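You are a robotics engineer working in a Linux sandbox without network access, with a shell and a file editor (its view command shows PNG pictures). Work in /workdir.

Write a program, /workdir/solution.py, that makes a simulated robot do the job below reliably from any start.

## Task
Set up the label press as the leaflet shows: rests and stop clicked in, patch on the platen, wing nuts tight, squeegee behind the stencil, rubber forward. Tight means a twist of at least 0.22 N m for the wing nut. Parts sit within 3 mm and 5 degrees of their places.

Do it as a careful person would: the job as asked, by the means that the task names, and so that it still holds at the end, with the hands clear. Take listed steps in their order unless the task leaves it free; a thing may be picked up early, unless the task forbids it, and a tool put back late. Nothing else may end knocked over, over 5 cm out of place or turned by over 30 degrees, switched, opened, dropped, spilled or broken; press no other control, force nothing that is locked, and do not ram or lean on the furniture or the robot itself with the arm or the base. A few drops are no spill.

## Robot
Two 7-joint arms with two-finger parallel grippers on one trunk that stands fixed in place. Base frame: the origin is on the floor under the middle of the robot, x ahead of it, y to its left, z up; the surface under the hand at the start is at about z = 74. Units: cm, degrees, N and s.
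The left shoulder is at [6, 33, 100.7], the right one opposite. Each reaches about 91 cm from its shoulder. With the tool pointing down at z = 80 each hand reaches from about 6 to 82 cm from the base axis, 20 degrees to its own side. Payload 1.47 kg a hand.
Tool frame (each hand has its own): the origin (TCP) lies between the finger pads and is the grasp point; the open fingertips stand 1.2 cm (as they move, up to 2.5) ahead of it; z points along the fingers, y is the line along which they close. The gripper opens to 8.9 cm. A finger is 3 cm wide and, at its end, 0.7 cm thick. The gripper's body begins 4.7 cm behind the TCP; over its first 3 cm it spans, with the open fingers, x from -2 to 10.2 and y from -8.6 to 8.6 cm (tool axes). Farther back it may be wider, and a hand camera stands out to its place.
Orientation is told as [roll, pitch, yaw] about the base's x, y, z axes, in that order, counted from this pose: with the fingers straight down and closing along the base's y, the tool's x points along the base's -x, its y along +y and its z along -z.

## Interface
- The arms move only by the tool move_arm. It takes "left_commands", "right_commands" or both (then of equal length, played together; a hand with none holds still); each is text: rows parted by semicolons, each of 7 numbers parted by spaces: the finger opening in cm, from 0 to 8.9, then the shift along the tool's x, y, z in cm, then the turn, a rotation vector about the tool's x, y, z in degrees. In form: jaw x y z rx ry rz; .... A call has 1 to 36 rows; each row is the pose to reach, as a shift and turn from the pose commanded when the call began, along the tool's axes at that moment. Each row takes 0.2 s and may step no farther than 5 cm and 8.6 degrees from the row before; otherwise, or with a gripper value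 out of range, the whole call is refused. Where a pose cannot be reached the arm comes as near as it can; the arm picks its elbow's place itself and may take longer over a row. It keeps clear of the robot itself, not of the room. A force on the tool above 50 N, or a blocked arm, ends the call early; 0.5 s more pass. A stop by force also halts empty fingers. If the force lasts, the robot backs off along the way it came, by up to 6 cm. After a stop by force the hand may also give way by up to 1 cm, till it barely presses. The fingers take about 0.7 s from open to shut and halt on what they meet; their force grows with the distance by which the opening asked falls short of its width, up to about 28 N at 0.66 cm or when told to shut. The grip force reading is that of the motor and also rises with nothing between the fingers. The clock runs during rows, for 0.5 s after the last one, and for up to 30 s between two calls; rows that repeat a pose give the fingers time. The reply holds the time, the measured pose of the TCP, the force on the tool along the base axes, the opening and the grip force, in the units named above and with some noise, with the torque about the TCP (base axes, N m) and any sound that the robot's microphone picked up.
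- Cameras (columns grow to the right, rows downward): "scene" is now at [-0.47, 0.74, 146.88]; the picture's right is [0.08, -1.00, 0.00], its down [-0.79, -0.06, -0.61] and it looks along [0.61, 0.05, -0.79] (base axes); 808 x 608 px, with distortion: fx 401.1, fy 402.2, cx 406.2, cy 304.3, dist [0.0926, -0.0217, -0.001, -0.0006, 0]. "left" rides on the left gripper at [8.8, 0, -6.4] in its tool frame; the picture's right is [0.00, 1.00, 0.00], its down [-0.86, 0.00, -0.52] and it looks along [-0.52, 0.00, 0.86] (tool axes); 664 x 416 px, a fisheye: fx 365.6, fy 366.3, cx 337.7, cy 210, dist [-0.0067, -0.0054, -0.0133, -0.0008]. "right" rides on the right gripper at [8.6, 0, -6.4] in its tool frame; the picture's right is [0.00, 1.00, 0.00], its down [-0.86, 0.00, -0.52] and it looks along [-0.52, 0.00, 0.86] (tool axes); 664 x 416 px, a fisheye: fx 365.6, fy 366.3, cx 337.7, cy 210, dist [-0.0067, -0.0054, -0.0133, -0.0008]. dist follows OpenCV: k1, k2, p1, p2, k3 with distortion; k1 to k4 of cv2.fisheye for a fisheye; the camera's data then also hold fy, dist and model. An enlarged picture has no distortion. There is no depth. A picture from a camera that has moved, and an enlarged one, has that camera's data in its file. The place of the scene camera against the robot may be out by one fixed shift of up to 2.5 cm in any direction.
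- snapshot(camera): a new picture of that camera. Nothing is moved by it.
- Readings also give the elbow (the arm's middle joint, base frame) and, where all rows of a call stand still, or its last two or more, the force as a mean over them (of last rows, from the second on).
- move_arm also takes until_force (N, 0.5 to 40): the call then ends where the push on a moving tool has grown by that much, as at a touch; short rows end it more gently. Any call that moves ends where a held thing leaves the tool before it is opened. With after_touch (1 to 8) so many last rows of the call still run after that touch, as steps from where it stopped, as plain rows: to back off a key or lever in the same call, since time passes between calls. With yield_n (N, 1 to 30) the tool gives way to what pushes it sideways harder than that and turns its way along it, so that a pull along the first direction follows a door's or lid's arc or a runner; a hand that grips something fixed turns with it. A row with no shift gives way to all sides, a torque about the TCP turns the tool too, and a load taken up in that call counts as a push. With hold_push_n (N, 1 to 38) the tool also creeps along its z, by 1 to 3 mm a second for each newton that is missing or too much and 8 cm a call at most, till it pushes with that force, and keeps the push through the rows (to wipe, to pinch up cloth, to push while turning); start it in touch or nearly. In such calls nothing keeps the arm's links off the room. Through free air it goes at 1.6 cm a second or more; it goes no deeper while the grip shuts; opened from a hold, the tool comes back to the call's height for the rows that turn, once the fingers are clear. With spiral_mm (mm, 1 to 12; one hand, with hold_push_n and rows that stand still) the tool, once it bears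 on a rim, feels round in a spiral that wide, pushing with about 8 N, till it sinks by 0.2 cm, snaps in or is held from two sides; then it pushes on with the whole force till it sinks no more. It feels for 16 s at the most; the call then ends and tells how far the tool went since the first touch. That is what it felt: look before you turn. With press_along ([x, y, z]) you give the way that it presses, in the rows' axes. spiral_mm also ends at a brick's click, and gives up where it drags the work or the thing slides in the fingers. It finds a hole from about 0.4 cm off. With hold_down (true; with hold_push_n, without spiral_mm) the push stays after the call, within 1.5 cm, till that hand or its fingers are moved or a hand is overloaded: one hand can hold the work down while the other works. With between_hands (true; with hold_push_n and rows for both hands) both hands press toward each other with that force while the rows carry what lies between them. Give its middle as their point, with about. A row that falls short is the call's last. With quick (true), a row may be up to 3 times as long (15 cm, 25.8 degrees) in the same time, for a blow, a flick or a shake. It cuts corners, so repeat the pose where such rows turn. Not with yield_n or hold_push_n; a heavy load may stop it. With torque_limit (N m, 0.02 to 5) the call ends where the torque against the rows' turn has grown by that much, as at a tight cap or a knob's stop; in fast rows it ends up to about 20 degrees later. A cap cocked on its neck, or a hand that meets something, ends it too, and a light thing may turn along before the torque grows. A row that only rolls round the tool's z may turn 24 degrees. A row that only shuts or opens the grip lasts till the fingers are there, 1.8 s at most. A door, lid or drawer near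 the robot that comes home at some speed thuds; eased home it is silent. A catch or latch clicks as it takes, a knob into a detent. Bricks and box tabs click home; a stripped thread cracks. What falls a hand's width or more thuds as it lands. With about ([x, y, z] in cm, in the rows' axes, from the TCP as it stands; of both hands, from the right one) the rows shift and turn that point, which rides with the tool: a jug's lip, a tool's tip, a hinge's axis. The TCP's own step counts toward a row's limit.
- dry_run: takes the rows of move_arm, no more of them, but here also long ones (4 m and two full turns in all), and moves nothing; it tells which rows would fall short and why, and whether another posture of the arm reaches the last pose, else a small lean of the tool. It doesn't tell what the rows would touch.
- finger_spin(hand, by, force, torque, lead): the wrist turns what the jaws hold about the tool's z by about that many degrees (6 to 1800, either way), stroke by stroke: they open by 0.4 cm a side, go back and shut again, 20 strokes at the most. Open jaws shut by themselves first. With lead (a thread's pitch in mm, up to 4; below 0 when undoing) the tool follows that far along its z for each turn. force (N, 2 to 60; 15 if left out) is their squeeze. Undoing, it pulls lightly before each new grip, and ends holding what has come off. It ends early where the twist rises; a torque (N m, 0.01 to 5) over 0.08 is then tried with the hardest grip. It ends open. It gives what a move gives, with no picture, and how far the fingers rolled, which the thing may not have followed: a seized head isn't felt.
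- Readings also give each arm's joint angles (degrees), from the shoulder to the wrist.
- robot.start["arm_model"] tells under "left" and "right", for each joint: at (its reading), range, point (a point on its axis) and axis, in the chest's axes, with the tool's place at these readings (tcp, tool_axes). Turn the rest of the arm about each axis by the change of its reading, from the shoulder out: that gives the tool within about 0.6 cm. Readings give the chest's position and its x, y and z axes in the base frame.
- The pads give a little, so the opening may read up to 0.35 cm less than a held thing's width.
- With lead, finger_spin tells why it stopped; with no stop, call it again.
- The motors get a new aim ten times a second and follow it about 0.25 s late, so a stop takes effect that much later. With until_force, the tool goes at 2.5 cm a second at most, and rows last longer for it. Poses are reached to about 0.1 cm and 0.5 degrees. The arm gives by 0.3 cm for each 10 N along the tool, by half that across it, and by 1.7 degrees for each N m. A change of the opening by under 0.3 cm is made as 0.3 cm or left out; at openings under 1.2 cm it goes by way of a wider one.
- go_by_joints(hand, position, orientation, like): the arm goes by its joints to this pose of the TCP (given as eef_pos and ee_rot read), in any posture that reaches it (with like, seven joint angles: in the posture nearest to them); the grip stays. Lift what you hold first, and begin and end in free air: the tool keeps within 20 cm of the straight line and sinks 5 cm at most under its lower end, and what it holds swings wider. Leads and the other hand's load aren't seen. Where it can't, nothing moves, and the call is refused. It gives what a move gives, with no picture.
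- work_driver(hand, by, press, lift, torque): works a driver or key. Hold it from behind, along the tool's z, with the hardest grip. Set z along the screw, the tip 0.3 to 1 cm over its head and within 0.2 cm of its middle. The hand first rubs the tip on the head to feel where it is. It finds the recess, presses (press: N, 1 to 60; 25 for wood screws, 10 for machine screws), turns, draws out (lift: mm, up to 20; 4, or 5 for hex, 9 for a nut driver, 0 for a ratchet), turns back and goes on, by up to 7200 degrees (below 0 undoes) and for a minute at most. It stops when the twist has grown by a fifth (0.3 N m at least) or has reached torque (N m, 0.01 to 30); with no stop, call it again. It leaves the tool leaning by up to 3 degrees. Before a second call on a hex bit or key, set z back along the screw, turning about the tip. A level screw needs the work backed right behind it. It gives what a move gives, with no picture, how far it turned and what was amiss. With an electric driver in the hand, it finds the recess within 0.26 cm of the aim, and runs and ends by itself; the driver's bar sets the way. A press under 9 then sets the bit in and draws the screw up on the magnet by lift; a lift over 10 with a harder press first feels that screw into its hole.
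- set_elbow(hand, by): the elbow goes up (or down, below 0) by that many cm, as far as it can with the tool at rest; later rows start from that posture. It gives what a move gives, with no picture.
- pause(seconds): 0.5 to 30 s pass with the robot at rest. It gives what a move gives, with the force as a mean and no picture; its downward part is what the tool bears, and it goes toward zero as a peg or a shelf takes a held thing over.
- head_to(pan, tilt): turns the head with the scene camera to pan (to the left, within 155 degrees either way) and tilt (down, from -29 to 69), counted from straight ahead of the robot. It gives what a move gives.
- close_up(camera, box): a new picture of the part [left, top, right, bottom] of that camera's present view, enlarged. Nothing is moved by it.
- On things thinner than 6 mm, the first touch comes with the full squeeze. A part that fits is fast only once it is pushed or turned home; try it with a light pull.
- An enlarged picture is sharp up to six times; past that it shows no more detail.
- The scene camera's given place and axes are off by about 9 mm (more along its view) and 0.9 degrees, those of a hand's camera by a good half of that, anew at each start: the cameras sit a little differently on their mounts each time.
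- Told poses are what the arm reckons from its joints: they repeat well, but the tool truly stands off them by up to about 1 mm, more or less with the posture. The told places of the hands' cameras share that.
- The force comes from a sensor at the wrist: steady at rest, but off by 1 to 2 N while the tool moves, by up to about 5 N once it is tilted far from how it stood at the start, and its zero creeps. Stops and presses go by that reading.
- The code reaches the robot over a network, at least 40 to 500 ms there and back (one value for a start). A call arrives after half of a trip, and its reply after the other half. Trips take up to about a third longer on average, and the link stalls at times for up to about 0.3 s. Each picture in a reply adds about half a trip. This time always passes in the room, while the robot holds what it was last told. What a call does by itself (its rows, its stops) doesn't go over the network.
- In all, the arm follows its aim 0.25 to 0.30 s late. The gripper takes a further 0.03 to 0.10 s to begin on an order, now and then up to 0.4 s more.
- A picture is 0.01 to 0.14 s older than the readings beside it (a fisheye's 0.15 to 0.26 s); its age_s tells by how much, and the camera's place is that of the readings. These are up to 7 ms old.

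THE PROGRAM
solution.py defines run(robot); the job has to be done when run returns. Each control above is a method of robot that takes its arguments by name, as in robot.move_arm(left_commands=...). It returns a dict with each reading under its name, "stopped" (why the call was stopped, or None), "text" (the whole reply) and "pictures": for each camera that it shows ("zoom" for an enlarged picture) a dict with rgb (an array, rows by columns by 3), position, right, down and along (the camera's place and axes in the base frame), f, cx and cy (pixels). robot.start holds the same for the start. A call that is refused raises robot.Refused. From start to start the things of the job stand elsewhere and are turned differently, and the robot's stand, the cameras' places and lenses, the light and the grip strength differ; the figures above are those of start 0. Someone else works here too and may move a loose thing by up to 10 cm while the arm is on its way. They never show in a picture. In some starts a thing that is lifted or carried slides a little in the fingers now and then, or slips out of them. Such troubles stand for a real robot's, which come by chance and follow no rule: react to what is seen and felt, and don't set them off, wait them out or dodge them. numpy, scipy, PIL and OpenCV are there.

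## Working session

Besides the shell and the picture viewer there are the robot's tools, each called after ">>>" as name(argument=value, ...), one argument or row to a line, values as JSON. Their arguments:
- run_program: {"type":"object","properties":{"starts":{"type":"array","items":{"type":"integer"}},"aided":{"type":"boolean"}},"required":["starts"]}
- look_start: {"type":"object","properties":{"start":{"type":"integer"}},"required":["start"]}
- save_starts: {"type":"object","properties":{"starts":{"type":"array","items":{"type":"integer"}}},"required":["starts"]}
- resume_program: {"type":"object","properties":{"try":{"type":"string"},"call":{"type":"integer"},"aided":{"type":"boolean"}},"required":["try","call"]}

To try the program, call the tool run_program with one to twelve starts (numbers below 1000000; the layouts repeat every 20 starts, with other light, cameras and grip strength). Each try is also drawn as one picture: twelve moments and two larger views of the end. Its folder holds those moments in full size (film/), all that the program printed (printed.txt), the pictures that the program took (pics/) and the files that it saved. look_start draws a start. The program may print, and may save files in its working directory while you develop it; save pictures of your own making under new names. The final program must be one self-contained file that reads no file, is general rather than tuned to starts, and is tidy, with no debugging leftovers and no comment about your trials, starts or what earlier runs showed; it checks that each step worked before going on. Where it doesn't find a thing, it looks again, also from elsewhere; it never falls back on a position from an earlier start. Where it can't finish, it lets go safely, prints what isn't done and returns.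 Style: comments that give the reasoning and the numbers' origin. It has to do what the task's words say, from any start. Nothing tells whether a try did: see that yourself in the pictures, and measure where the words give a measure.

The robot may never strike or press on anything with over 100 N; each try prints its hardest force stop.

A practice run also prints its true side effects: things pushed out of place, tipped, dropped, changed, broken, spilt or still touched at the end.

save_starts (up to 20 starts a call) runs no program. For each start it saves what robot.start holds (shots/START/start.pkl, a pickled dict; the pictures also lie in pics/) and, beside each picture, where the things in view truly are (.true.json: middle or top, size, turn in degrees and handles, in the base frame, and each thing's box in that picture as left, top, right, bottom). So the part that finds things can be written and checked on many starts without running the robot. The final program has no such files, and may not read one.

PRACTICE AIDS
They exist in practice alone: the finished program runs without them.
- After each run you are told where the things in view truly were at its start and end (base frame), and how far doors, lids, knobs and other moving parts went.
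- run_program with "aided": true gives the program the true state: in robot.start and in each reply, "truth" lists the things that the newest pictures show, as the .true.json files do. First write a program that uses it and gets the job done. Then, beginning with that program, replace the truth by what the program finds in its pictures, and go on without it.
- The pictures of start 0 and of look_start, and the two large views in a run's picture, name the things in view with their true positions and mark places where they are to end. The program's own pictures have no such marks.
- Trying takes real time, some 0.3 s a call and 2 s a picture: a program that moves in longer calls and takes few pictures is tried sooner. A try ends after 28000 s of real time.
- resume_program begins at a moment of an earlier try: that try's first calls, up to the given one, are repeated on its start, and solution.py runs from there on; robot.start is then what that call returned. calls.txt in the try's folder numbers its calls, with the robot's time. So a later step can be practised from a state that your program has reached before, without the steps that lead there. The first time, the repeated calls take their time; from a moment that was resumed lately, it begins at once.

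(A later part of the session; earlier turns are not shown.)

>>> run_program(
  starts=[730,731,732,733,734,735,736,737,738,739],
)

```text
start 730: the program ran to its end; ended at 1722 s after 986 calls; force stops 0; side effects: none; picture: runs/032_start730/film.png
truly, at the start (base frame, cm): white platen middle [35.2, 39.4, 75.1], turned -102.0 degrees; black patch middle [36.2, -25.9, 75.8], turned -88.0 degrees; orange spacer middle [24.3, 1.9, 74.4], turned 81.0 degrees; orange spacer middle [59.1, -2.7, 74.4], turned -160.0 degrees; violet label screen middle [55.3, 47.3, 74.9], turned -153.0 degrees; clamp bar middle [26.8, 31.4, 74.5], turned 89.0 degrees; label squeegee middle [29.2, -13.4, 74.8], turned 34.0 degrees; red screen rest middle [49.6, -9.2, 76.6], turned -53.0 degrees; red screen rest middle [52.6, -13.2, 76.6], turned -53.0 degrees; yellow side stop middle [55.6, -17.2, 77.4], turned -53.0 degrees; wing nut middle [40.0, -5.9, 74.9], turned -64.0 degrees; wing nut middle [49.4, -2.2, 74.9], turned 98.0 degrees; stop holder middle [52.6, -13.2, 75.0], turned -53.0 degrees; blue hinge plate middle [54.1, 15.0, 79.3], turned to 70.0 degrees (shut 0.0, open 70.0); patch rest middle [36.2, -25.9, 74.8], turned -88.0 degrees; press leaflet middle [72.8, 7.8, 87.3], turned -87.0 degrees
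truly, at the end (base frame, cm): white platen middle [39.5, 15.0, 76.9], turned 90.0 degrees; black patch middle [39.5, 14.9, 77.8], turned -90.0 degrees; orange spacer middle [50.6, 20.5, 77.9], turned 107.0 degrees; orange spacer middle [50.6, 9.5, 77.9], turned -160.0 degrees; violet label screen middle [42.7, 14.9, 79.2], turned -90.0 degrees; clamp bar middle [50.7, 15.0, 80.6], turned 90.0 degrees; label squeegee middle [45.4, 15.0, 79.3], turned 90.0 degrees; red screen rest middle [33.8, 22.0, 76.4], turned -29.0 degrees; red screen rest middle [33.8, 8.0, 76.4], turned -16.0 degrees; yellow side stop middle [45.0, 4.0, 77.2], turned -48.0 degrees; wing nut middle [50.6, 20.5, 82.2], turned -164.0 degrees; wing nut middle [50.6, 9.5, 82.2], turned -106.0 degrees; patch rest middle [36.2, -25.9, 74.8], turned -88.0 degrees; blue hinge plate middle [52.5, 15.0, 77.5], turned to -0.0 degrees (shut 0.0, open 70.0)
truly, parts that move: blue hinge plate turns from 0 (shut) to 70 (open) degrees: 70 at the start, -0 to 70 on the way, -0 at the end
lay the patch on the platen: the right hand did not get to [39. 15. 82.]: stopped in row 14 (right hand): the held thing left the tool; the commanded pose is now the measured one
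lay the squeegee behind the stencil: the fingers shut to 3.41 cm where the squeegee was
The press is set up.

start 731: the program ran to its end; ended at 1390 s after 825 calls; force stops 0; side effects: none; picture: runs/032_start731/film.png
truly, at the start (base frame, cm): white platen middle [40.6, 26.8, 75.1], turned 98.0 degrees; black patch middle [36.8, -39.2, 75.8], turned -115.0 degrees; orange spacer middle [66.7, -19.0, 74.4], turned -156.0 degrees; orange spacer middle [65.7, -12.7, 74.4], turned 88.0 degrees; violet label screen middle [56.5, 32.6, 74.9], turned -88.0 degrees; clamp bar middle [31.9, 25.1, 74.5], turned -88.0 degrees; label squeegee middle [38.7, -25.7, 74.8], turned 105.0 degrees; red screen rest middle [58.7, -20.4, 76.6], turned -89.0 degrees; red screen rest middle [58.7, -25.4, 76.6], turned -89.0 degrees; yellow side stop middle [58.8, -30.4, 77.4], turned -89.0 degrees; wing nut middle [53.6, -23.8, 75.1], turned -76.0 degrees; wing nut middle [47.4, -22.8, 74.9], turned 76.0 degrees; blue hinge plate middle [59.1, 0.0, 79.3], turned to 70.0 degrees (shut 0.0, open 70.0); stop holder middle [58.7, -25.4, 75.0], turned -89.0 degrees; patch rest middle [36.8, -39.2, 74.8], turned -115.0 degrees; press leaflet middle [79.8, 6.8, 87.3], turned -93.0 degrees
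truly, at the end (base frame, cm): white platen middle [44.6, 0.0, 76.9], turned 90.0 degrees; black patch middle [44.5, 0.0, 77.8], turned -90.0 degrees; orange spacer middle [55.7, 5.5, 77.9], turned -129.0 degrees; orange spacer middle [55.7, -5.5, 77.9], turned 148.0 degrees; violet label screen middle [47.7, 0.1, 79.2], turned -90.0 degrees; clamp bar middle [55.7, 0.1, 80.6], turned 90.0 degrees; label squeegee middle [50.4, 0.1, 79.3], turned 90.0 degrees; red screen rest middle [38.8, 7.0, 76.4], turned -44.0 degrees; red screen rest middle [38.8, -7.0, 76.4], turned -52.0 degrees; yellow side stop middle [50.0, -11.0, 77.2], turned -58.0 degrees; wing nut middle [55.6, -5.5, 82.2], turned 68.0 degrees; wing nut middle [55.6, 5.5, 82.2], turned -171.0 degrees; patch rest middle [36.8, -39.2, 74.8], turned -115.0 degrees; stop holder middle [58.7, -25.4, 75.0], turned -89.0 degrees
truly, parts that move: blue hinge plate turns from 0 (shut) to 70 (open) degrees: 70 at the start, -0 to 70 on the way, -0 at the end
put the clamp bar on the studs: the fingers shut to 1.6 cm where the bar was
The press is set up.

start 732: the program ran to its end; ended at 1407 s after 798 calls; force stops 0; side effects: none; picture: runs/032_start732/film.png
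truly, at the start (base frame, cm): white platen middle [37.6, 18.1, 75.1], turned 94.0 degrees; black patch middle [36.2, -41.6, 75.8], turned -87.0 degrees; orange spacer middle [51.8, -50.9, 74.4], turned -85.0 degrees; orange spacer middle [50.8, -22.7, 74.4], turned 179.0 degrees; violet label screen middle [55.6, 21.5, 74.9], turned -120.0 degrees; clamp bar middle [28.4, 23.9, 74.5], turned -78.0 degrees; label squeegee middle [26.5, -30.4, 74.8], turned 115.0 degrees; red screen rest middle [54.6, -30.9, 76.6], turned -111.0 degrees; red screen rest middle [52.8, -35.5, 76.6], turned -111.0 degrees; yellow side stop middle [51.0, -40.2, 77.4], turned -111.0 degrees; wing nut middle [42.1, -24.9, 74.9], turned 130.0 degrees; wing nut middle [44.4, -35.0, 75.1], turned -70.0 degrees; blue hinge plate middle [54.1, -5.0, 79.3], turned to 70.0 degrees (shut 0.0, open 70.0); patch rest middle [36.2, -41.6, 74.8], turned -87.0 degrees; stop holder middle [52.8, -35.5, 75.0], turned -111.0 degrees; press leaflet middle [73.7, -15.9, 87.3], turned -82.0 degrees
truly, at the end (base frame, cm): white platen middle [39.5, -5.0, 76.9], turned 90.0 degrees; black patch middle [39.5, -4.9, 77.8], turned 90.0 degrees; orange spacer middle [50.6, 0.5, 77.9], turned -26.0 degrees; orange spacer middle [50.6, -10.6, 77.9], turned -150.0 degrees; violet label screen middle [42.7, -5.0, 79.2], turned -90.0 degrees; clamp bar middle [50.6, -5.0, 80.6], turned -90.0 degrees; label squeegee middle [45.4, -4.9, 79.3], turned 90.0 degrees; red screen rest middle [33.8, 2.0, 76.4], turned -68.0 degrees; red screen rest middle [33.8, -12.0, 76.4], turned -76.0 degrees; yellow side stop middle [45.0, -16.0, 77.2], turned -70.0 degrees; wing nut middle [50.6, 0.5, 82.2], turned 160.0 degrees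; wing nut middle [50.6, -10.5, 82.2], turned 69.0 degrees; patch rest middle [36.2, -41.6, 74.8], turned -87.0 degrees; stop holder middle [52.8, -35.5, 75.0], turned -111.0 degrees
truly, parts that move: blue hinge plate turns from 0 (shut) to 70 (open) degrees: 70 at the start, -0 to 70 on the way, -0 at the end
The press is set up.

start 733: the program ran to its end; ended at 1725 s after 960 calls; force stops 0; side effects: none; picture: runs/032_start733/film.png
truly, at the start (base frame, cm): white platen middle [33.0, 37.5, 75.1], turned -87.0 degrees; black patch middle [42.8, -32.0, 75.8], turned -92.0 degrees; orange spacer middle [34.2, -29.3, 74.4], turned 10.0 degrees; orange spacer middle [57.7, -11.7, 74.4], turned -127.0 degrees; violet label screen middle [49.9, 44.3, 74.9], turned 88.0 degrees; clamp bar middle [25.9, 28.6, 74.5], turned -92.0 degrees; label squeegee middle [31.2, -15.2, 74.8], turned -176.0 degrees; red screen rest middle [55.5, -21.1, 76.6], turned -101.0 degrees; red screen rest middle [54.5, -26.0, 76.6], turned -101.0 degrees; yellow side stop middle [53.5, -30.9, 77.4], turned -101.0 degrees; wing nut middle [43.0, -15.0, 74.9], turned 35.0 degrees; wing nut middle [30.6, -23.6, 74.9], turned -128.0 degrees; blue hinge plate middle [54.1, 5.0, 79.3], turned to 70.0 degrees (shut 0.0, open 70.0); patch rest middle [42.8, -32.0, 74.8], turned -92.0 degrees; stop holder middle [54.5, -26.0, 75.0], turned -101.0 degrees
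truly, at the end (base frame, cm): white platen middle [39.5, 5.1, 76.9], turned 90.0 degrees; black patch middle [39.5, 5.0, 77.8], turned -90.0 degrees; orange spacer middle [50.7, 10.4, 77.9], turned 104.0 degrees; orange spacer middle [50.7, -0.6, 77.9], turned -160.0 degrees; violet label screen middle [42.7, 5.0, 79.2], turned -90.0 degrees; clamp bar middle [50.7, 4.9, 80.6], turned -90.0 degrees; label squeegee middle [45.5, 5.0, 79.3], turned 90.0 degrees; red screen rest middle [33.8, 12.0, 76.4], turned -61.0 degrees; red screen rest middle [33.8, -2.0, 76.4], turned -52.0 degrees; yellow side stop middle [45.0, -6.0, 77.2], turned -59.0 degrees; wing nut middle [50.6, -0.5, 82.2], turned -107.0 degrees; wing nut middle [50.6, 10.5, 82.2], turned -102.0 degrees; patch rest middle [42.9, -32.0, 74.8], turned -92.0 degrees; stop holder middle [54.5, -26.0, 75.0], turned -101.0 degrees
truly, parts that move: blue hinge plate turns from 0 (shut) to 70 (open) degrees: 70 at the start, -0 to 70 on the way, -0 at the end
put a spacer on the left stud: the right hand did not get to [51. 10. 87.]: stopped in row 7 (right hand): the held thing left the tool; the commanded pose is now the measured one
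put the clamp bar on the studs: the left hand did not get to [51.  5. 87.]: stopped in row 1 (left hand): the held thing left the tool; the commanded pose is now the measured one
put the clamp bar on the studs: the bar did not come up
put the clamp bar on the studs: the bar did not come up
The press is set up.

start 734: the program ran to its end; ended at 1506 s after 856 calls; force stops 0; side effects: none; picture: runs/032_start734/film.png
truly, at the start (base frame, cm): white platen middle [34.9, 28.6, 75.1], turned -100.0 degrees; black patch middle [30.5, -37.9, 75.8], turned -89.0 degrees; orange spacer middle [41.9, -25.1, 74.4], turned -109.0 degrees; orange spacer middle [56.4, -39.0, 74.4], turned -49.0 degrees; violet label screen middle [65.8, 36.5, 74.9], turned 151.0 degrees; clamp bar middle [27.2, 21.5, 74.5], turned -88.0 degrees; label squeegee middle [25.0, -22.2, 74.8], turned 82.0 degrees; red screen rest middle [51.6, -20.1, 76.6], turned -81.0 degrees; red screen rest middle [52.4, -25.0, 76.6], turned -81.0 degrees; yellow side stop middle [53.2, -29.9, 77.4], turned -81.0 degrees; wing nut middle [39.1, -17.9, 75.1], turned -90.0 degrees; wing nut middle [44.4, -19.0, 75.1], turned -80.0 degrees; blue hinge plate middle [54.1, 0.0, 79.3], turned to 70.0 degrees (shut 0.0, open 70.0); patch rest middle [30.5, -37.9, 74.8], turned -89.0 degrees; press leaflet middle [72.9, -4.3, 87.3], turned -106.0 degrees; stop holder middle [52.4, -25.0, 75.0], turned -81.0 degrees
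truly, at the end (base frame, cm): white platen middle [39.5, 0.0, 76.9], turned 90.0 degrees; black patch middle [39.5, 0.0, 77.8], turned 90.0 degrees; orange spacer middle [50.6, -5.4, 77.9], turned -106.0 degrees; orange spacer middle [50.6, 5.5, 77.9], turned -17.0 degrees; violet label screen middle [42.7, -0.1, 79.2], turned -90.0 degrees; clamp bar middle [50.7, 0.0, 80.6], turned -90.0 degrees; label squeegee middle [45.4, 0.1, 79.3], turned 90.0 degrees; red screen rest middle [33.8, 7.0, 76.4], turned -51.0 degrees; red screen rest middle [33.8, -7.0, 76.4], turned -58.0 degrees; yellow side stop middle [45.0, -11.0, 77.2], turned -63.0 degrees; wing nut middle [50.6, -5.5, 82.2], turned -11.0 degrees; wing nut middle [50.6, 5.5, 82.2], turned 67.0 degrees; patch rest middle [30.5, -37.9, 74.8], turned -89.0 degrees; stop holder middle [52.4, -25.0, 75.0], turned -81.0 degrees
truly, parts that move: blue hinge plate turns from 0 (shut) to 70 (open) degrees: 70 at the start, -0 to 70 on the way, -0 at the end
tighten a wing nut on the right stud: the fingers shut to 3.36 cm where the nut was
tighten a wing nut on the right stud: the nut's twist came to only 0.04 N m
The press is set up.

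start 735: the program ran to its end; ended at 1649 s after 763 calls; force stops 0; side effects: none; picture: runs/032_start735/film.png
truly, at the start (base frame, cm): white platen middle [41.4, 36.3, 75.1], turned -106.0 degrees; black patch middle [35.4, -33.4, 75.8], turned -110.0 degrees; orange spacer middle [67.2, -26.8, 74.4], turned -108.0 degrees; orange spacer middle [26.4, -4.6, 74.4], turned -45.0 degrees; violet label screen middle [60.0, 41.3, 74.9], turned -178.0 degrees; clamp bar middle [24.6, 13.0, 74.5], turned -98.0 degrees; label squeegee middle [28.4, -19.1, 74.8], turned 74.0 degrees; red screen rest middle [53.8, -14.1, 76.6], turned -89.0 degrees; red screen rest middle [53.9, -19.1, 76.6], turned -89.0 degrees; yellow side stop middle [54.0, -24.1, 77.4], turned -89.0 degrees; wing nut middle [37.7, -16.6, 75.1], turned -64.0 degrees; wing nut middle [46.3, -24.5, 75.1], turned -105.0 degrees; blue hinge plate middle [54.1, 5.0, 79.3], turned to 70.0 degrees (shut 0.0, open 70.0); stop holder middle [53.9, -19.1, 75.0], turned -89.0 degrees; patch rest middle [35.4, -33.4, 74.8], turned -110.0 degrees; press leaflet middle [72.9, 1.3, 87.3], turned -82.0 degrees
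truly, at the end (base frame, cm): white platen middle [39.5, 5.0, 76.9], turned 90.0 degrees; black patch middle [39.5, 4.9, 77.8], turned -90.0 degrees; orange spacer middle [50.6, 10.6, 77.9], turned -85.0 degrees; orange spacer middle [50.6, -0.5, 77.9], turned -76.0 degrees; violet label screen middle [42.7, 4.9, 79.2], turned -90.0 degrees; clamp bar middle [50.7, 5.0, 80.6], turned -90.0 degrees; label squeegee middle [45.4, 4.9, 79.3], turned 90.0 degrees; red screen rest middle [33.8, 12.0, 76.4], turned -58.0 degrees; red screen rest middle [33.8, -2.0, 76.4], turned -60.0 degrees; yellow side stop middle [45.0, -6.0, 77.2], turned -87.0 degrees; wing nut middle [50.6, -0.5, 82.2], turned 71.0 degrees; wing nut middle [50.6, 10.5, 82.2], turned 80.0 degrees; patch rest middle [35.4, -33.4, 74.8], turned -110.0 degrees; stop holder middle [53.9, -19.1, 75.0], turned -89.0 degrees
truly, parts that move: blue hinge plate turns from 0 (shut) to 70 (open) degrees: 70 at the start, -0 to 70 on the way, -0 at the end
The press is set up.

start 736: the program ran to its end; ended at 1524 s after 866 calls; force stops 0; side effects: none; picture: runs/032_start736/film.png
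truly, at the start (base frame, cm): white platen middle [35.4, 37.9, 75.1], turned -93.0 degrees; black patch middle [44.1, -29.7, 75.8], turned -116.0 degrees; orange spacer middle [30.1, -29.9, 74.4], turned -174.0 degrees; orange spacer middle [66.3, -16.6, 74.4], turned -94.0 degrees; violet label screen middle [57.3, 50.0, 74.9], turned -16.0 degrees; clamp bar middle [37.0, 26.7, 74.5], turned -6.0 degrees; label squeegee middle [31.1, -9.0, 74.8], turned 85.0 degrees; red screen rest middle [56.7, -10.1, 76.6], turned -89.0 degrees; red screen rest middle [56.8, -15.1, 76.6], turned -89.0 degrees; yellow side stop middle [57.0, -20.1, 77.4], turned -89.0 degrees; wing nut middle [45.0, -10.1, 75.1], turned -66.0 degrees; wing nut middle [47.7, -18.6, 74.9], turned -160.0 degrees; blue hinge plate middle [59.1, 10.0, 79.3], turned to 70.0 degrees (shut 0.0, open 70.0); patch rest middle [44.1, -29.7, 74.8], turned -116.0 degrees; stop holder middle [56.8, -15.1, 75.0], turned -89.0 degrees
truly, at the end (base frame, cm): white platen middle [44.5, 10.1, 76.9], turned 90.0 degrees; black patch middle [44.4, 10.0, 77.8], turned -90.0 degrees; orange spacer middle [55.7, 15.5, 77.9], turned -170.0 degrees; orange spacer middle [55.7, 4.5, 77.9], turned -153.0 degrees; violet label screen middle [47.7, 10.1, 79.2], turned -90.0 degrees; clamp bar middle [55.7, 10.0, 80.6], turned -90.0 degrees; label squeegee middle [50.4, 10.1, 79.3], turned 90.0 degrees; red screen rest middle [38.8, 17.0, 76.4], turned -91.0 degrees; red screen rest middle [38.8, 3.0, 76.4], turned -56.0 degrees; yellow side stop middle [50.0, -1.0, 77.2], turned -73.0 degrees; wing nut middle [55.6, 4.5, 82.2], turned 20.0 degrees; wing nut middle [55.6, 15.5, 82.2], turned -8.0 degrees; patch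 rest middle [44.1, -29.7, 74.8], turned -116.0 degrees
truly, parts that move: blue hinge plate turns from 0 (shut) to 70 (open) degrees: 70 at the start, 0 to 70 on the way, -0 at the end
put a spacer on the left stud: the fingers shut to 1.6 cm where the spacer was
The press is set up.

start 737: the program ran to its end; ended at 1767 s after 902 calls; force stops 0; side effects: none; picture: runs/032_start737/film.png
truly, at the start (base frame, cm): white platen middle [44.6, 27.4, 75.1], turned -68.0 degrees; black patch middle [48.2, -36.9, 75.8], turned -75.0 degrees; orange spacer middle [51.9, -27.2, 74.4], turned -143.0 degrees; orange spacer middle [35.5, -10.1, 74.4], turned 20.0 degrees; violet label screen middle [70.3, 29.8, 74.9], turned -70.0 degrees; clamp bar middle [36.2, 7.8, 74.5], turned -84.0 degrees; label squeegee middle [37.3, -23.5, 74.8], turned 107.0 degrees; red screen rest middle [60.3, -19.8, 74.9], turned 10.0 degrees; red screen rest middle [62.7, -31.7, 76.6], turned -105.0 degrees; yellow side stop middle [61.4, -36.5, 77.4], turned -105.0 degrees; wing nut middle [48.9, -19.7, 75.1], turned -95.0 degrees; wing nut middle [54.1, -21.4, 74.9], turned -80.0 degrees; blue hinge plate middle [64.1, 0.0, 79.3], turned to 70.0 degrees (shut 0.0, open 70.0); patch rest middle [48.2, -36.9, 74.8], turned -75.0 degrees; stop holder middle [62.7, -31.7, 75.0], turned -105.0 degrees
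truly, at the end (base frame, cm): white platen middle [49.5, 0.0, 76.9], turned 90.0 degrees; black patch middle [49.4, -0.1, 77.8], turned 90.0 degrees; orange spacer middle [60.6, -5.4, 77.9], turned -144.0 degrees; orange spacer middle [60.6, 5.6, 77.9], turned -2.0 degrees; violet label screen middle [52.7, -0.1, 79.2], turned -90.0 degrees; clamp bar middle [60.6, -0.1, 80.6], turned -90.0 degrees; label squeegee middle [55.3, 0.2, 79.3], turned 90.0 degrees; red screen rest middle [43.8, -7.0, 76.4], turned -20.0 degrees; red screen rest middle [43.8, 7.0, 76.4], turned -57.0 degrees; yellow side stop middle [55.0, -11.0, 77.2], turned -65.0 degrees; wing nut middle [60.6, -5.5, 82.2], turned 70.0 degrees; wing nut middle [60.6, 5.5, 82.2], turned -168.0 degrees; patch rest middle [48.2, -36.9, 74.8], turned -75.0 degrees; stop holder middle [62.7, -31.7, 75.0], turned -105.0 degrees
truly, parts that move: blue hinge plate turns from 0 (shut) to 70 (open) degrees: 70 at the start, -0 to 70 on the way, -0 at the end
put the platen on its pins: the fingers met something on their way round the platen
put a spacer on the right stud: the spacer did not come up
The press is set up.

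start 738: the program ran to its end; ended at 1476 s after 829 calls; force stops 1, the hardest at 54 N; side effects: none; picture: runs/032_start738/film.png
truly, at the start (base frame, cm): white platen middle [33.1, 35.7, 75.1], turned -100.0 degrees; black patch middle [45.1, -35.3, 75.8], turned -71.0 degrees; orange spacer middle [62.4, -15.0, 74.4], turned 163.0 degrees; orange spacer middle [65.9, -32.5, 74.4], turned 121.0 degrees; violet label screen middle [53.6, 39.6, 74.9], turned 117.0 degrees; clamp bar middle [26.5, 15.8, 74.5], turned 74.0 degrees; label squeegee middle [33.1, -28.2, 74.8], turned 149.0 degrees; red screen rest middle [51.6, -14.5, 76.6], turned -71.0 degrees; red screen rest middle [53.2, -19.3, 76.6], turned -71.0 degrees; yellow side stop middle [54.8, -24.0, 77.4], turned -71.0 degrees; wing nut middle [38.9, -16.3, 75.1], turned -108.0 degrees; wing nut middle [46.0, -26.0, 75.1], turned -103.0 degrees; blue hinge plate middle [54.1, 5.0, 79.3], turned to 70.0 degrees (shut 0.0, open 70.0); press leaflet middle [76.9, 2.5, 87.3], turned -88.0 degrees; patch rest middle [45.1, -35.3, 74.8], turned -71.0 degrees; stop holder middle [53.2, -19.3, 75.0], turned -71.0 degrees
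truly, at the end (base frame, cm): white platen middle [39.5, 5.0, 76.9], turned 90.0 degrees; black patch middle [39.5, 5.0, 77.8], turned 90.0 degrees; orange spacer middle [50.6, -0.5, 77.9], turned 152.0 degrees; orange spacer middle [50.6, 10.5, 77.9], turned 153.0 degrees; violet label screen middle [42.7, 5.0, 79.2], turned -90.0 degrees; clamp bar middle [50.7, 4.9, 80.6], turned 90.0 degrees; label squeegee middle [45.4, 5.0, 79.3], turned 90.0 degrees; red screen rest middle [33.8, 12.0, 76.4], turned -43.0 degrees; red screen rest middle [33.8, -2.0, 76.4], turned -20.0 degrees; yellow side stop middle [45.0, -6.0, 77.2], turned -32.0 degrees; wing nut middle [50.6, -0.5, 82.2], turned 75.0 degrees; wing nut middle [50.6, 10.5, 82.2], turned 84.0 degrees; patch rest middle [45.1, -35.3, 74.8], turned -71.0 degrees; stop holder middle [53.2, -19.3, 75.0], turned -71.0 degrees
truly, parts that move: blue hinge plate turns from 0 (shut) to 70 (open) degrees: 70 at the start, -0 to 70 on the way, -0 at the end
lay the patch on the platen: the right hand did not get to [39.  5. 82.]: stopped in row 7 (right hand): the held thing left the tool; the commanded pose is now the measured one
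lay the squeegee behind the stencil: the squeegee did not come up
The press is set up.

start 739: the program ran to its end; ended at 1457 s after 809 calls; force stops 0; side effects: none; picture: runs/032_start739/film.png
truly, at the start (base frame, cm): white platen middle [34.3, 31.8, 75.1], turned -87.0 degrees; black patch middle [34.7, -39.1, 75.8], turned -96.0 degrees; orange spacer middle [24.5, -20.6, 74.4], turned 103.0 degrees; orange spacer middle [53.8, -38.3, 74.4], turned 160.0 degrees; violet label screen middle [50.1, 38.0, 74.9], turned -176.0 degrees; clamp bar middle [26.1, 11.5, 74.5], turned -103.0 degrees; label squeegee middle [33.2, -24.3, 74.8], turned 113.0 degrees; red screen rest middle [53.7, -22.6, 76.6], turned -110.0 degrees; red screen rest middle [52.0, -27.3, 76.6], turned -110.0 degrees; yellow side stop middle [50.4, -32.0, 77.4], turned -110.0 degrees; wing nut middle [39.8, -21.5, 75.1], turned -91.0 degrees; wing nut middle [44.0, -26.7, 75.1], turned -109.0 degrees; blue hinge plate middle [54.1, 0.0, 79.3], turned to 70.0 degrees (shut 0.0, open 70.0); press leaflet middle [71.3, -10.0, 87.3], turned -92.0 degrees; stop holder middle [52.0, -27.3, 75.0], turned -110.0 degrees; patch rest middle [34.7, -39.1, 74.8], turned -96.0 degrees
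truly, at the end (base frame, cm): white platen middle [39.6, 0.0, 76.9], turned -90.0 degrees; black patch middle [39.5, -0.1, 77.8], turned 90.0 degrees; orange spacer middle [50.6, -5.5, 77.9], turned 133.0 degrees; orange spacer middle [50.5, 5.5, 77.9], turned -172.0 degrees; violet label screen middle [42.7, 0.0, 79.2], turned -90.0 degrees; clamp bar middle [50.6, -0.1, 80.6], turned -90.0 degrees; label squeegee middle [45.5, 0.1, 79.3], turned 90.0 degrees; red screen rest middle [33.8, 7.0, 76.4], turned -76.0 degrees; red screen rest middle [33.8, -7.0, 76.4], turned -84.0 degrees; yellow side stop middle [45.0, -11.0, 77.2], turned -83.0 degrees; wing nut middle [50.6, -5.5, 82.2], turned 69.0 degrees; wing nut middle [50.6, 5.5, 82.2], turned 2.0 degrees; patch rest middle [34.7, -39.1, 74.8], turned -96.0 degrees; stop holder middle [52.1, -27.3, 75.0], turned -110.0 degrees
truly, parts that move: blue hinge plate turns from 0 (shut) to 70 (open) degrees: 70 at the start, -0 to 70 on the way, -0 at the end
tighten a wing nut on the left stud: the fingers shut to 3.41 cm where the nut was
The press is set up.
```

```bash
cd /workdir && cmp solution.py dev/solution_031.py && echo same && python -m py_compile solution.py && echo ok && ls runs | tail -25 && ls runs/032_start738 && grep -n -i "force\|stop" runs/032_start738/calls.txt | head -60; cat runs/032_start738/printed.txt | head -80
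```

```text
same
ok
030_start705
030_start708
030_start713
030_start717
030_start718
031_start720
031_start721
031_start722
031_start723
031_start724
031_start725
031_start726
031_start727
031_start728
031_start729
032_start730
032_start731
032_start732
032_start733
032_start734
032_start735
032_start736
032_start737
032_start738
032_start739
calls.txt
film
film.png
pics
printed.txt
solution.py
lay the patch on the platen: the right hand did not get to [39.  5. 82.]: stopped in row 7 (right hand): the held thing left the tool; the commanded pose is now the measured one
lay the squeegee behind the stencil: the squeegee did not come up
The press is set up.
```

```bash
cd /workdir && grep -n -i "open(\|np.load\|imwrite\|imread\|truth\|pickle\|debug\|start [0-9]\|trial\|earlier run\|sleep" solution.py | head -20; wc -l solution.py; sed -n 1,60p solution.py
```

```text
2029 solution.py
"""Sets up the label press as its leaflet shows.

The leaflet's order: fold the hinge plate down, click in the two red rests and the yellow stop,
put the platen on its pins and the patch between its green ribs, stack spacers, screen and clamp
bar on the two studs, tighten the wing nuts, and lay the squeegee behind the stencil with its
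rubber to the front.

Every thing is modelled as a few convex solids. The hand cameras find it by its colours and fit
its edges; the press itself serves to calibrate them. The same solids tell which arm and grasp
have room, and which way is clear. One hand works at a time, and the other waits at its side.
Each step checks its result by opening, height, force, sound or picture. After a mishap the hand
is freed, the part is sought afresh, and the step is done again.

Lengths are in cm, angles in degrees, forces in N, and poses are 4 x 4 matrices in the base frame.
"""
import collections
import contextlib
import functools
import itertools

import cv2
import numpy as np
from numpy.linalg import inv, norm
from scipy.spatial import ConvexHull
from scipy.spatial.transform import Rotation

# ---------------------------------------------------------------------------------------------
# Poses, and shapes made of convex solids
# ---------------------------------------------------------------------------------------------


def shift(x=0.0, y=0.0, z=0.0):
    pose = np.eye(4)
    pose[:3, 3] = x, y, z
    return pose


def turn(x=0.0, y=0.0, z=0.0):
    """The pose of a rotation vector."""
    pose = np.eye(4)
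    pose[:3, :3] = cv2.Rodrigues(np.radians([x, y, z]))[0]
    return pose


def turn_of(pose):
    return Rotation.from_matrix(pose[:3, :3]).as_rotvec(degrees=True)


def carry(pose, points):
    return np.asarray(points, float) @ pose[:3, :3].T + pose[:3, 3]


def nudge(six):
    """The pose of a shift (first three numbers) and a rotation vector (last three)."""
    return shift(*six[:3]) @ turn(*six[3:6])


def six_of(pose):
    return np.r_[pose[:3, 3], turn_of(pose)]
```

```bash
cd /workdir && wc -l runs/032_start738/calls.txt && cut -c1-230 runs/032_start738/calls.txt | tail -75; ls runs/032_start738/pics | grep png | tail -30
```

```text
829 runs/032_start738/calls.txt
755 1342.8 s pause
756 1342.9 s close_up
757 1348.4 s move_arm
758 1349.7 s go_by_joints
759 1350.5 s move_arm
760 1351.7 s pause
761 1351.8 s close_up
762 1353.4 s move_arm
763 1354.6 s move_arm
764 1357.3 s move_arm
765 1359.1 s move_arm
766 1360.2 s pause
767 1360.3 s close_up
768 1362.3 s move_arm
769 1363.7 s move_arm
770 1365.1 s move_arm
771 1369.8 s move_arm
772 1372.9 s move_arm
773 1374.4 s go_by_joints
774 1375.3 s move_arm
775 1376.4 s pause
776 1376.5 s close_up
777 1380.2 s move_arm
778 1381.4 s go_by_joints
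779 1382.2 s move_arm
780 1383.3 s pause
781 1383.4 s close_up
782 1387.2 s move_arm
783 1388.5 s go_by_joints
784 1389.3 s move_arm
785 1390.4 s pause
786 1390.5 s close_up
787 1410.2 s move_arm
788 1412.3 s move_arm
789 1413.8 s go_by_joints
790 1414.7 s move_arm
791 1415.8 s pause
792 1415.9 s close_up
793 1417.5 s move_arm
794 1418.7 s move_arm
795 1419.6 s move_arm
796 1422.2 s move_arm
797 1424.2 s move_arm
798 1425.3 s pause
799 1425.4 s close_up
800 1427.4 s move_arm
801 1429.0 s move_arm
802 1432.4 s move_arm
803 1433.6 s go_by_joints
804 1434.5 s move_arm
805 1435.6 s pause
806 1435.7 s close_up
807 1437.0 s move_arm
808 1441.6 s move_arm
809 1443.1 s move_arm
810 1444.6 s move_arm
811 1446.6 s move_arm
812 1448.1 s move_arm
813 1452.6 s move_arm
814 1453.7 s go_by_joints
815 1454.6 s move_arm
816 1455.7 s pause
817 1455.8 s close_up
818 1459.7 s move_arm
819 1460.5 s move_arm
820 1461.6 s pause
821 1461.7 s close_up
822 1465.6 s move_arm
823 1466.8 s go_by_joints
824 1467.6 s move_arm
825 1468.7 s pause
826 1468.8 s close_up
827 1473.8 s move_arm
828 1475.5 s go_by_joints
829 1476.3 s move_arm
533_zoom.png
537_zoom.png
542_zoom.png
546_zoom.png
552_zoom.png
559_zoom.png
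568_zoom.png
576_zoom.png
580_zoom.png
585_zoom.png
593_zoom.png
600_zoom.png
694_zoom.png
698_zoom.png
703_zoom.png
711_zoom.png
719_zoom.png
810_zoom.png
815_zoom.png
820_zoom.png
826_zoom.png
835_zoom.png
840_zoom.png
845_zoom.png
852_zoom.png
859_zoom.png
866_zoom.png
877_zoom.png
881_zoom.png
886_zoom.png
```

View /workdir/runs/032_start738/film.png

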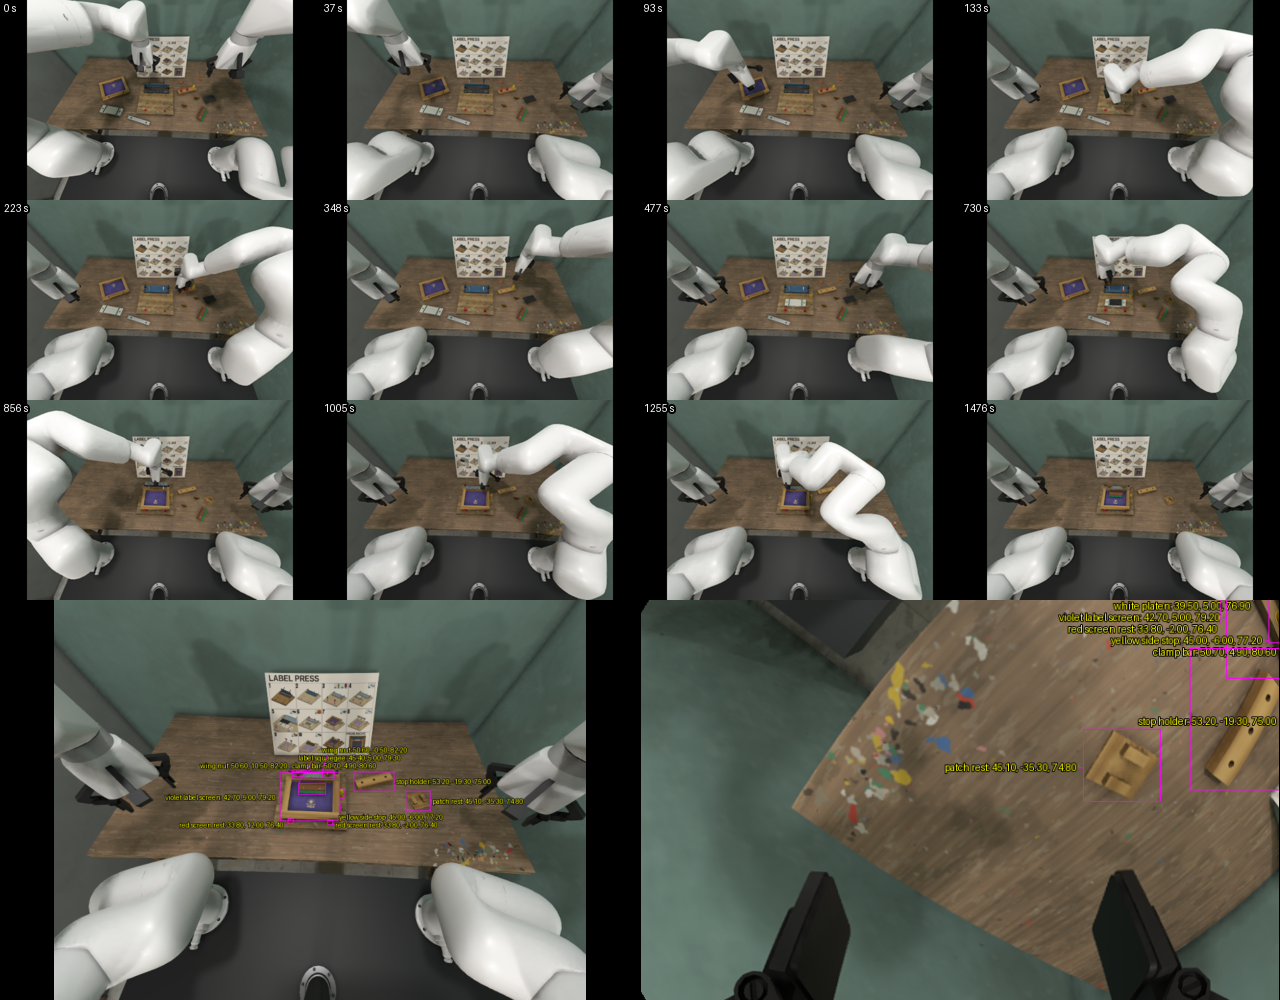

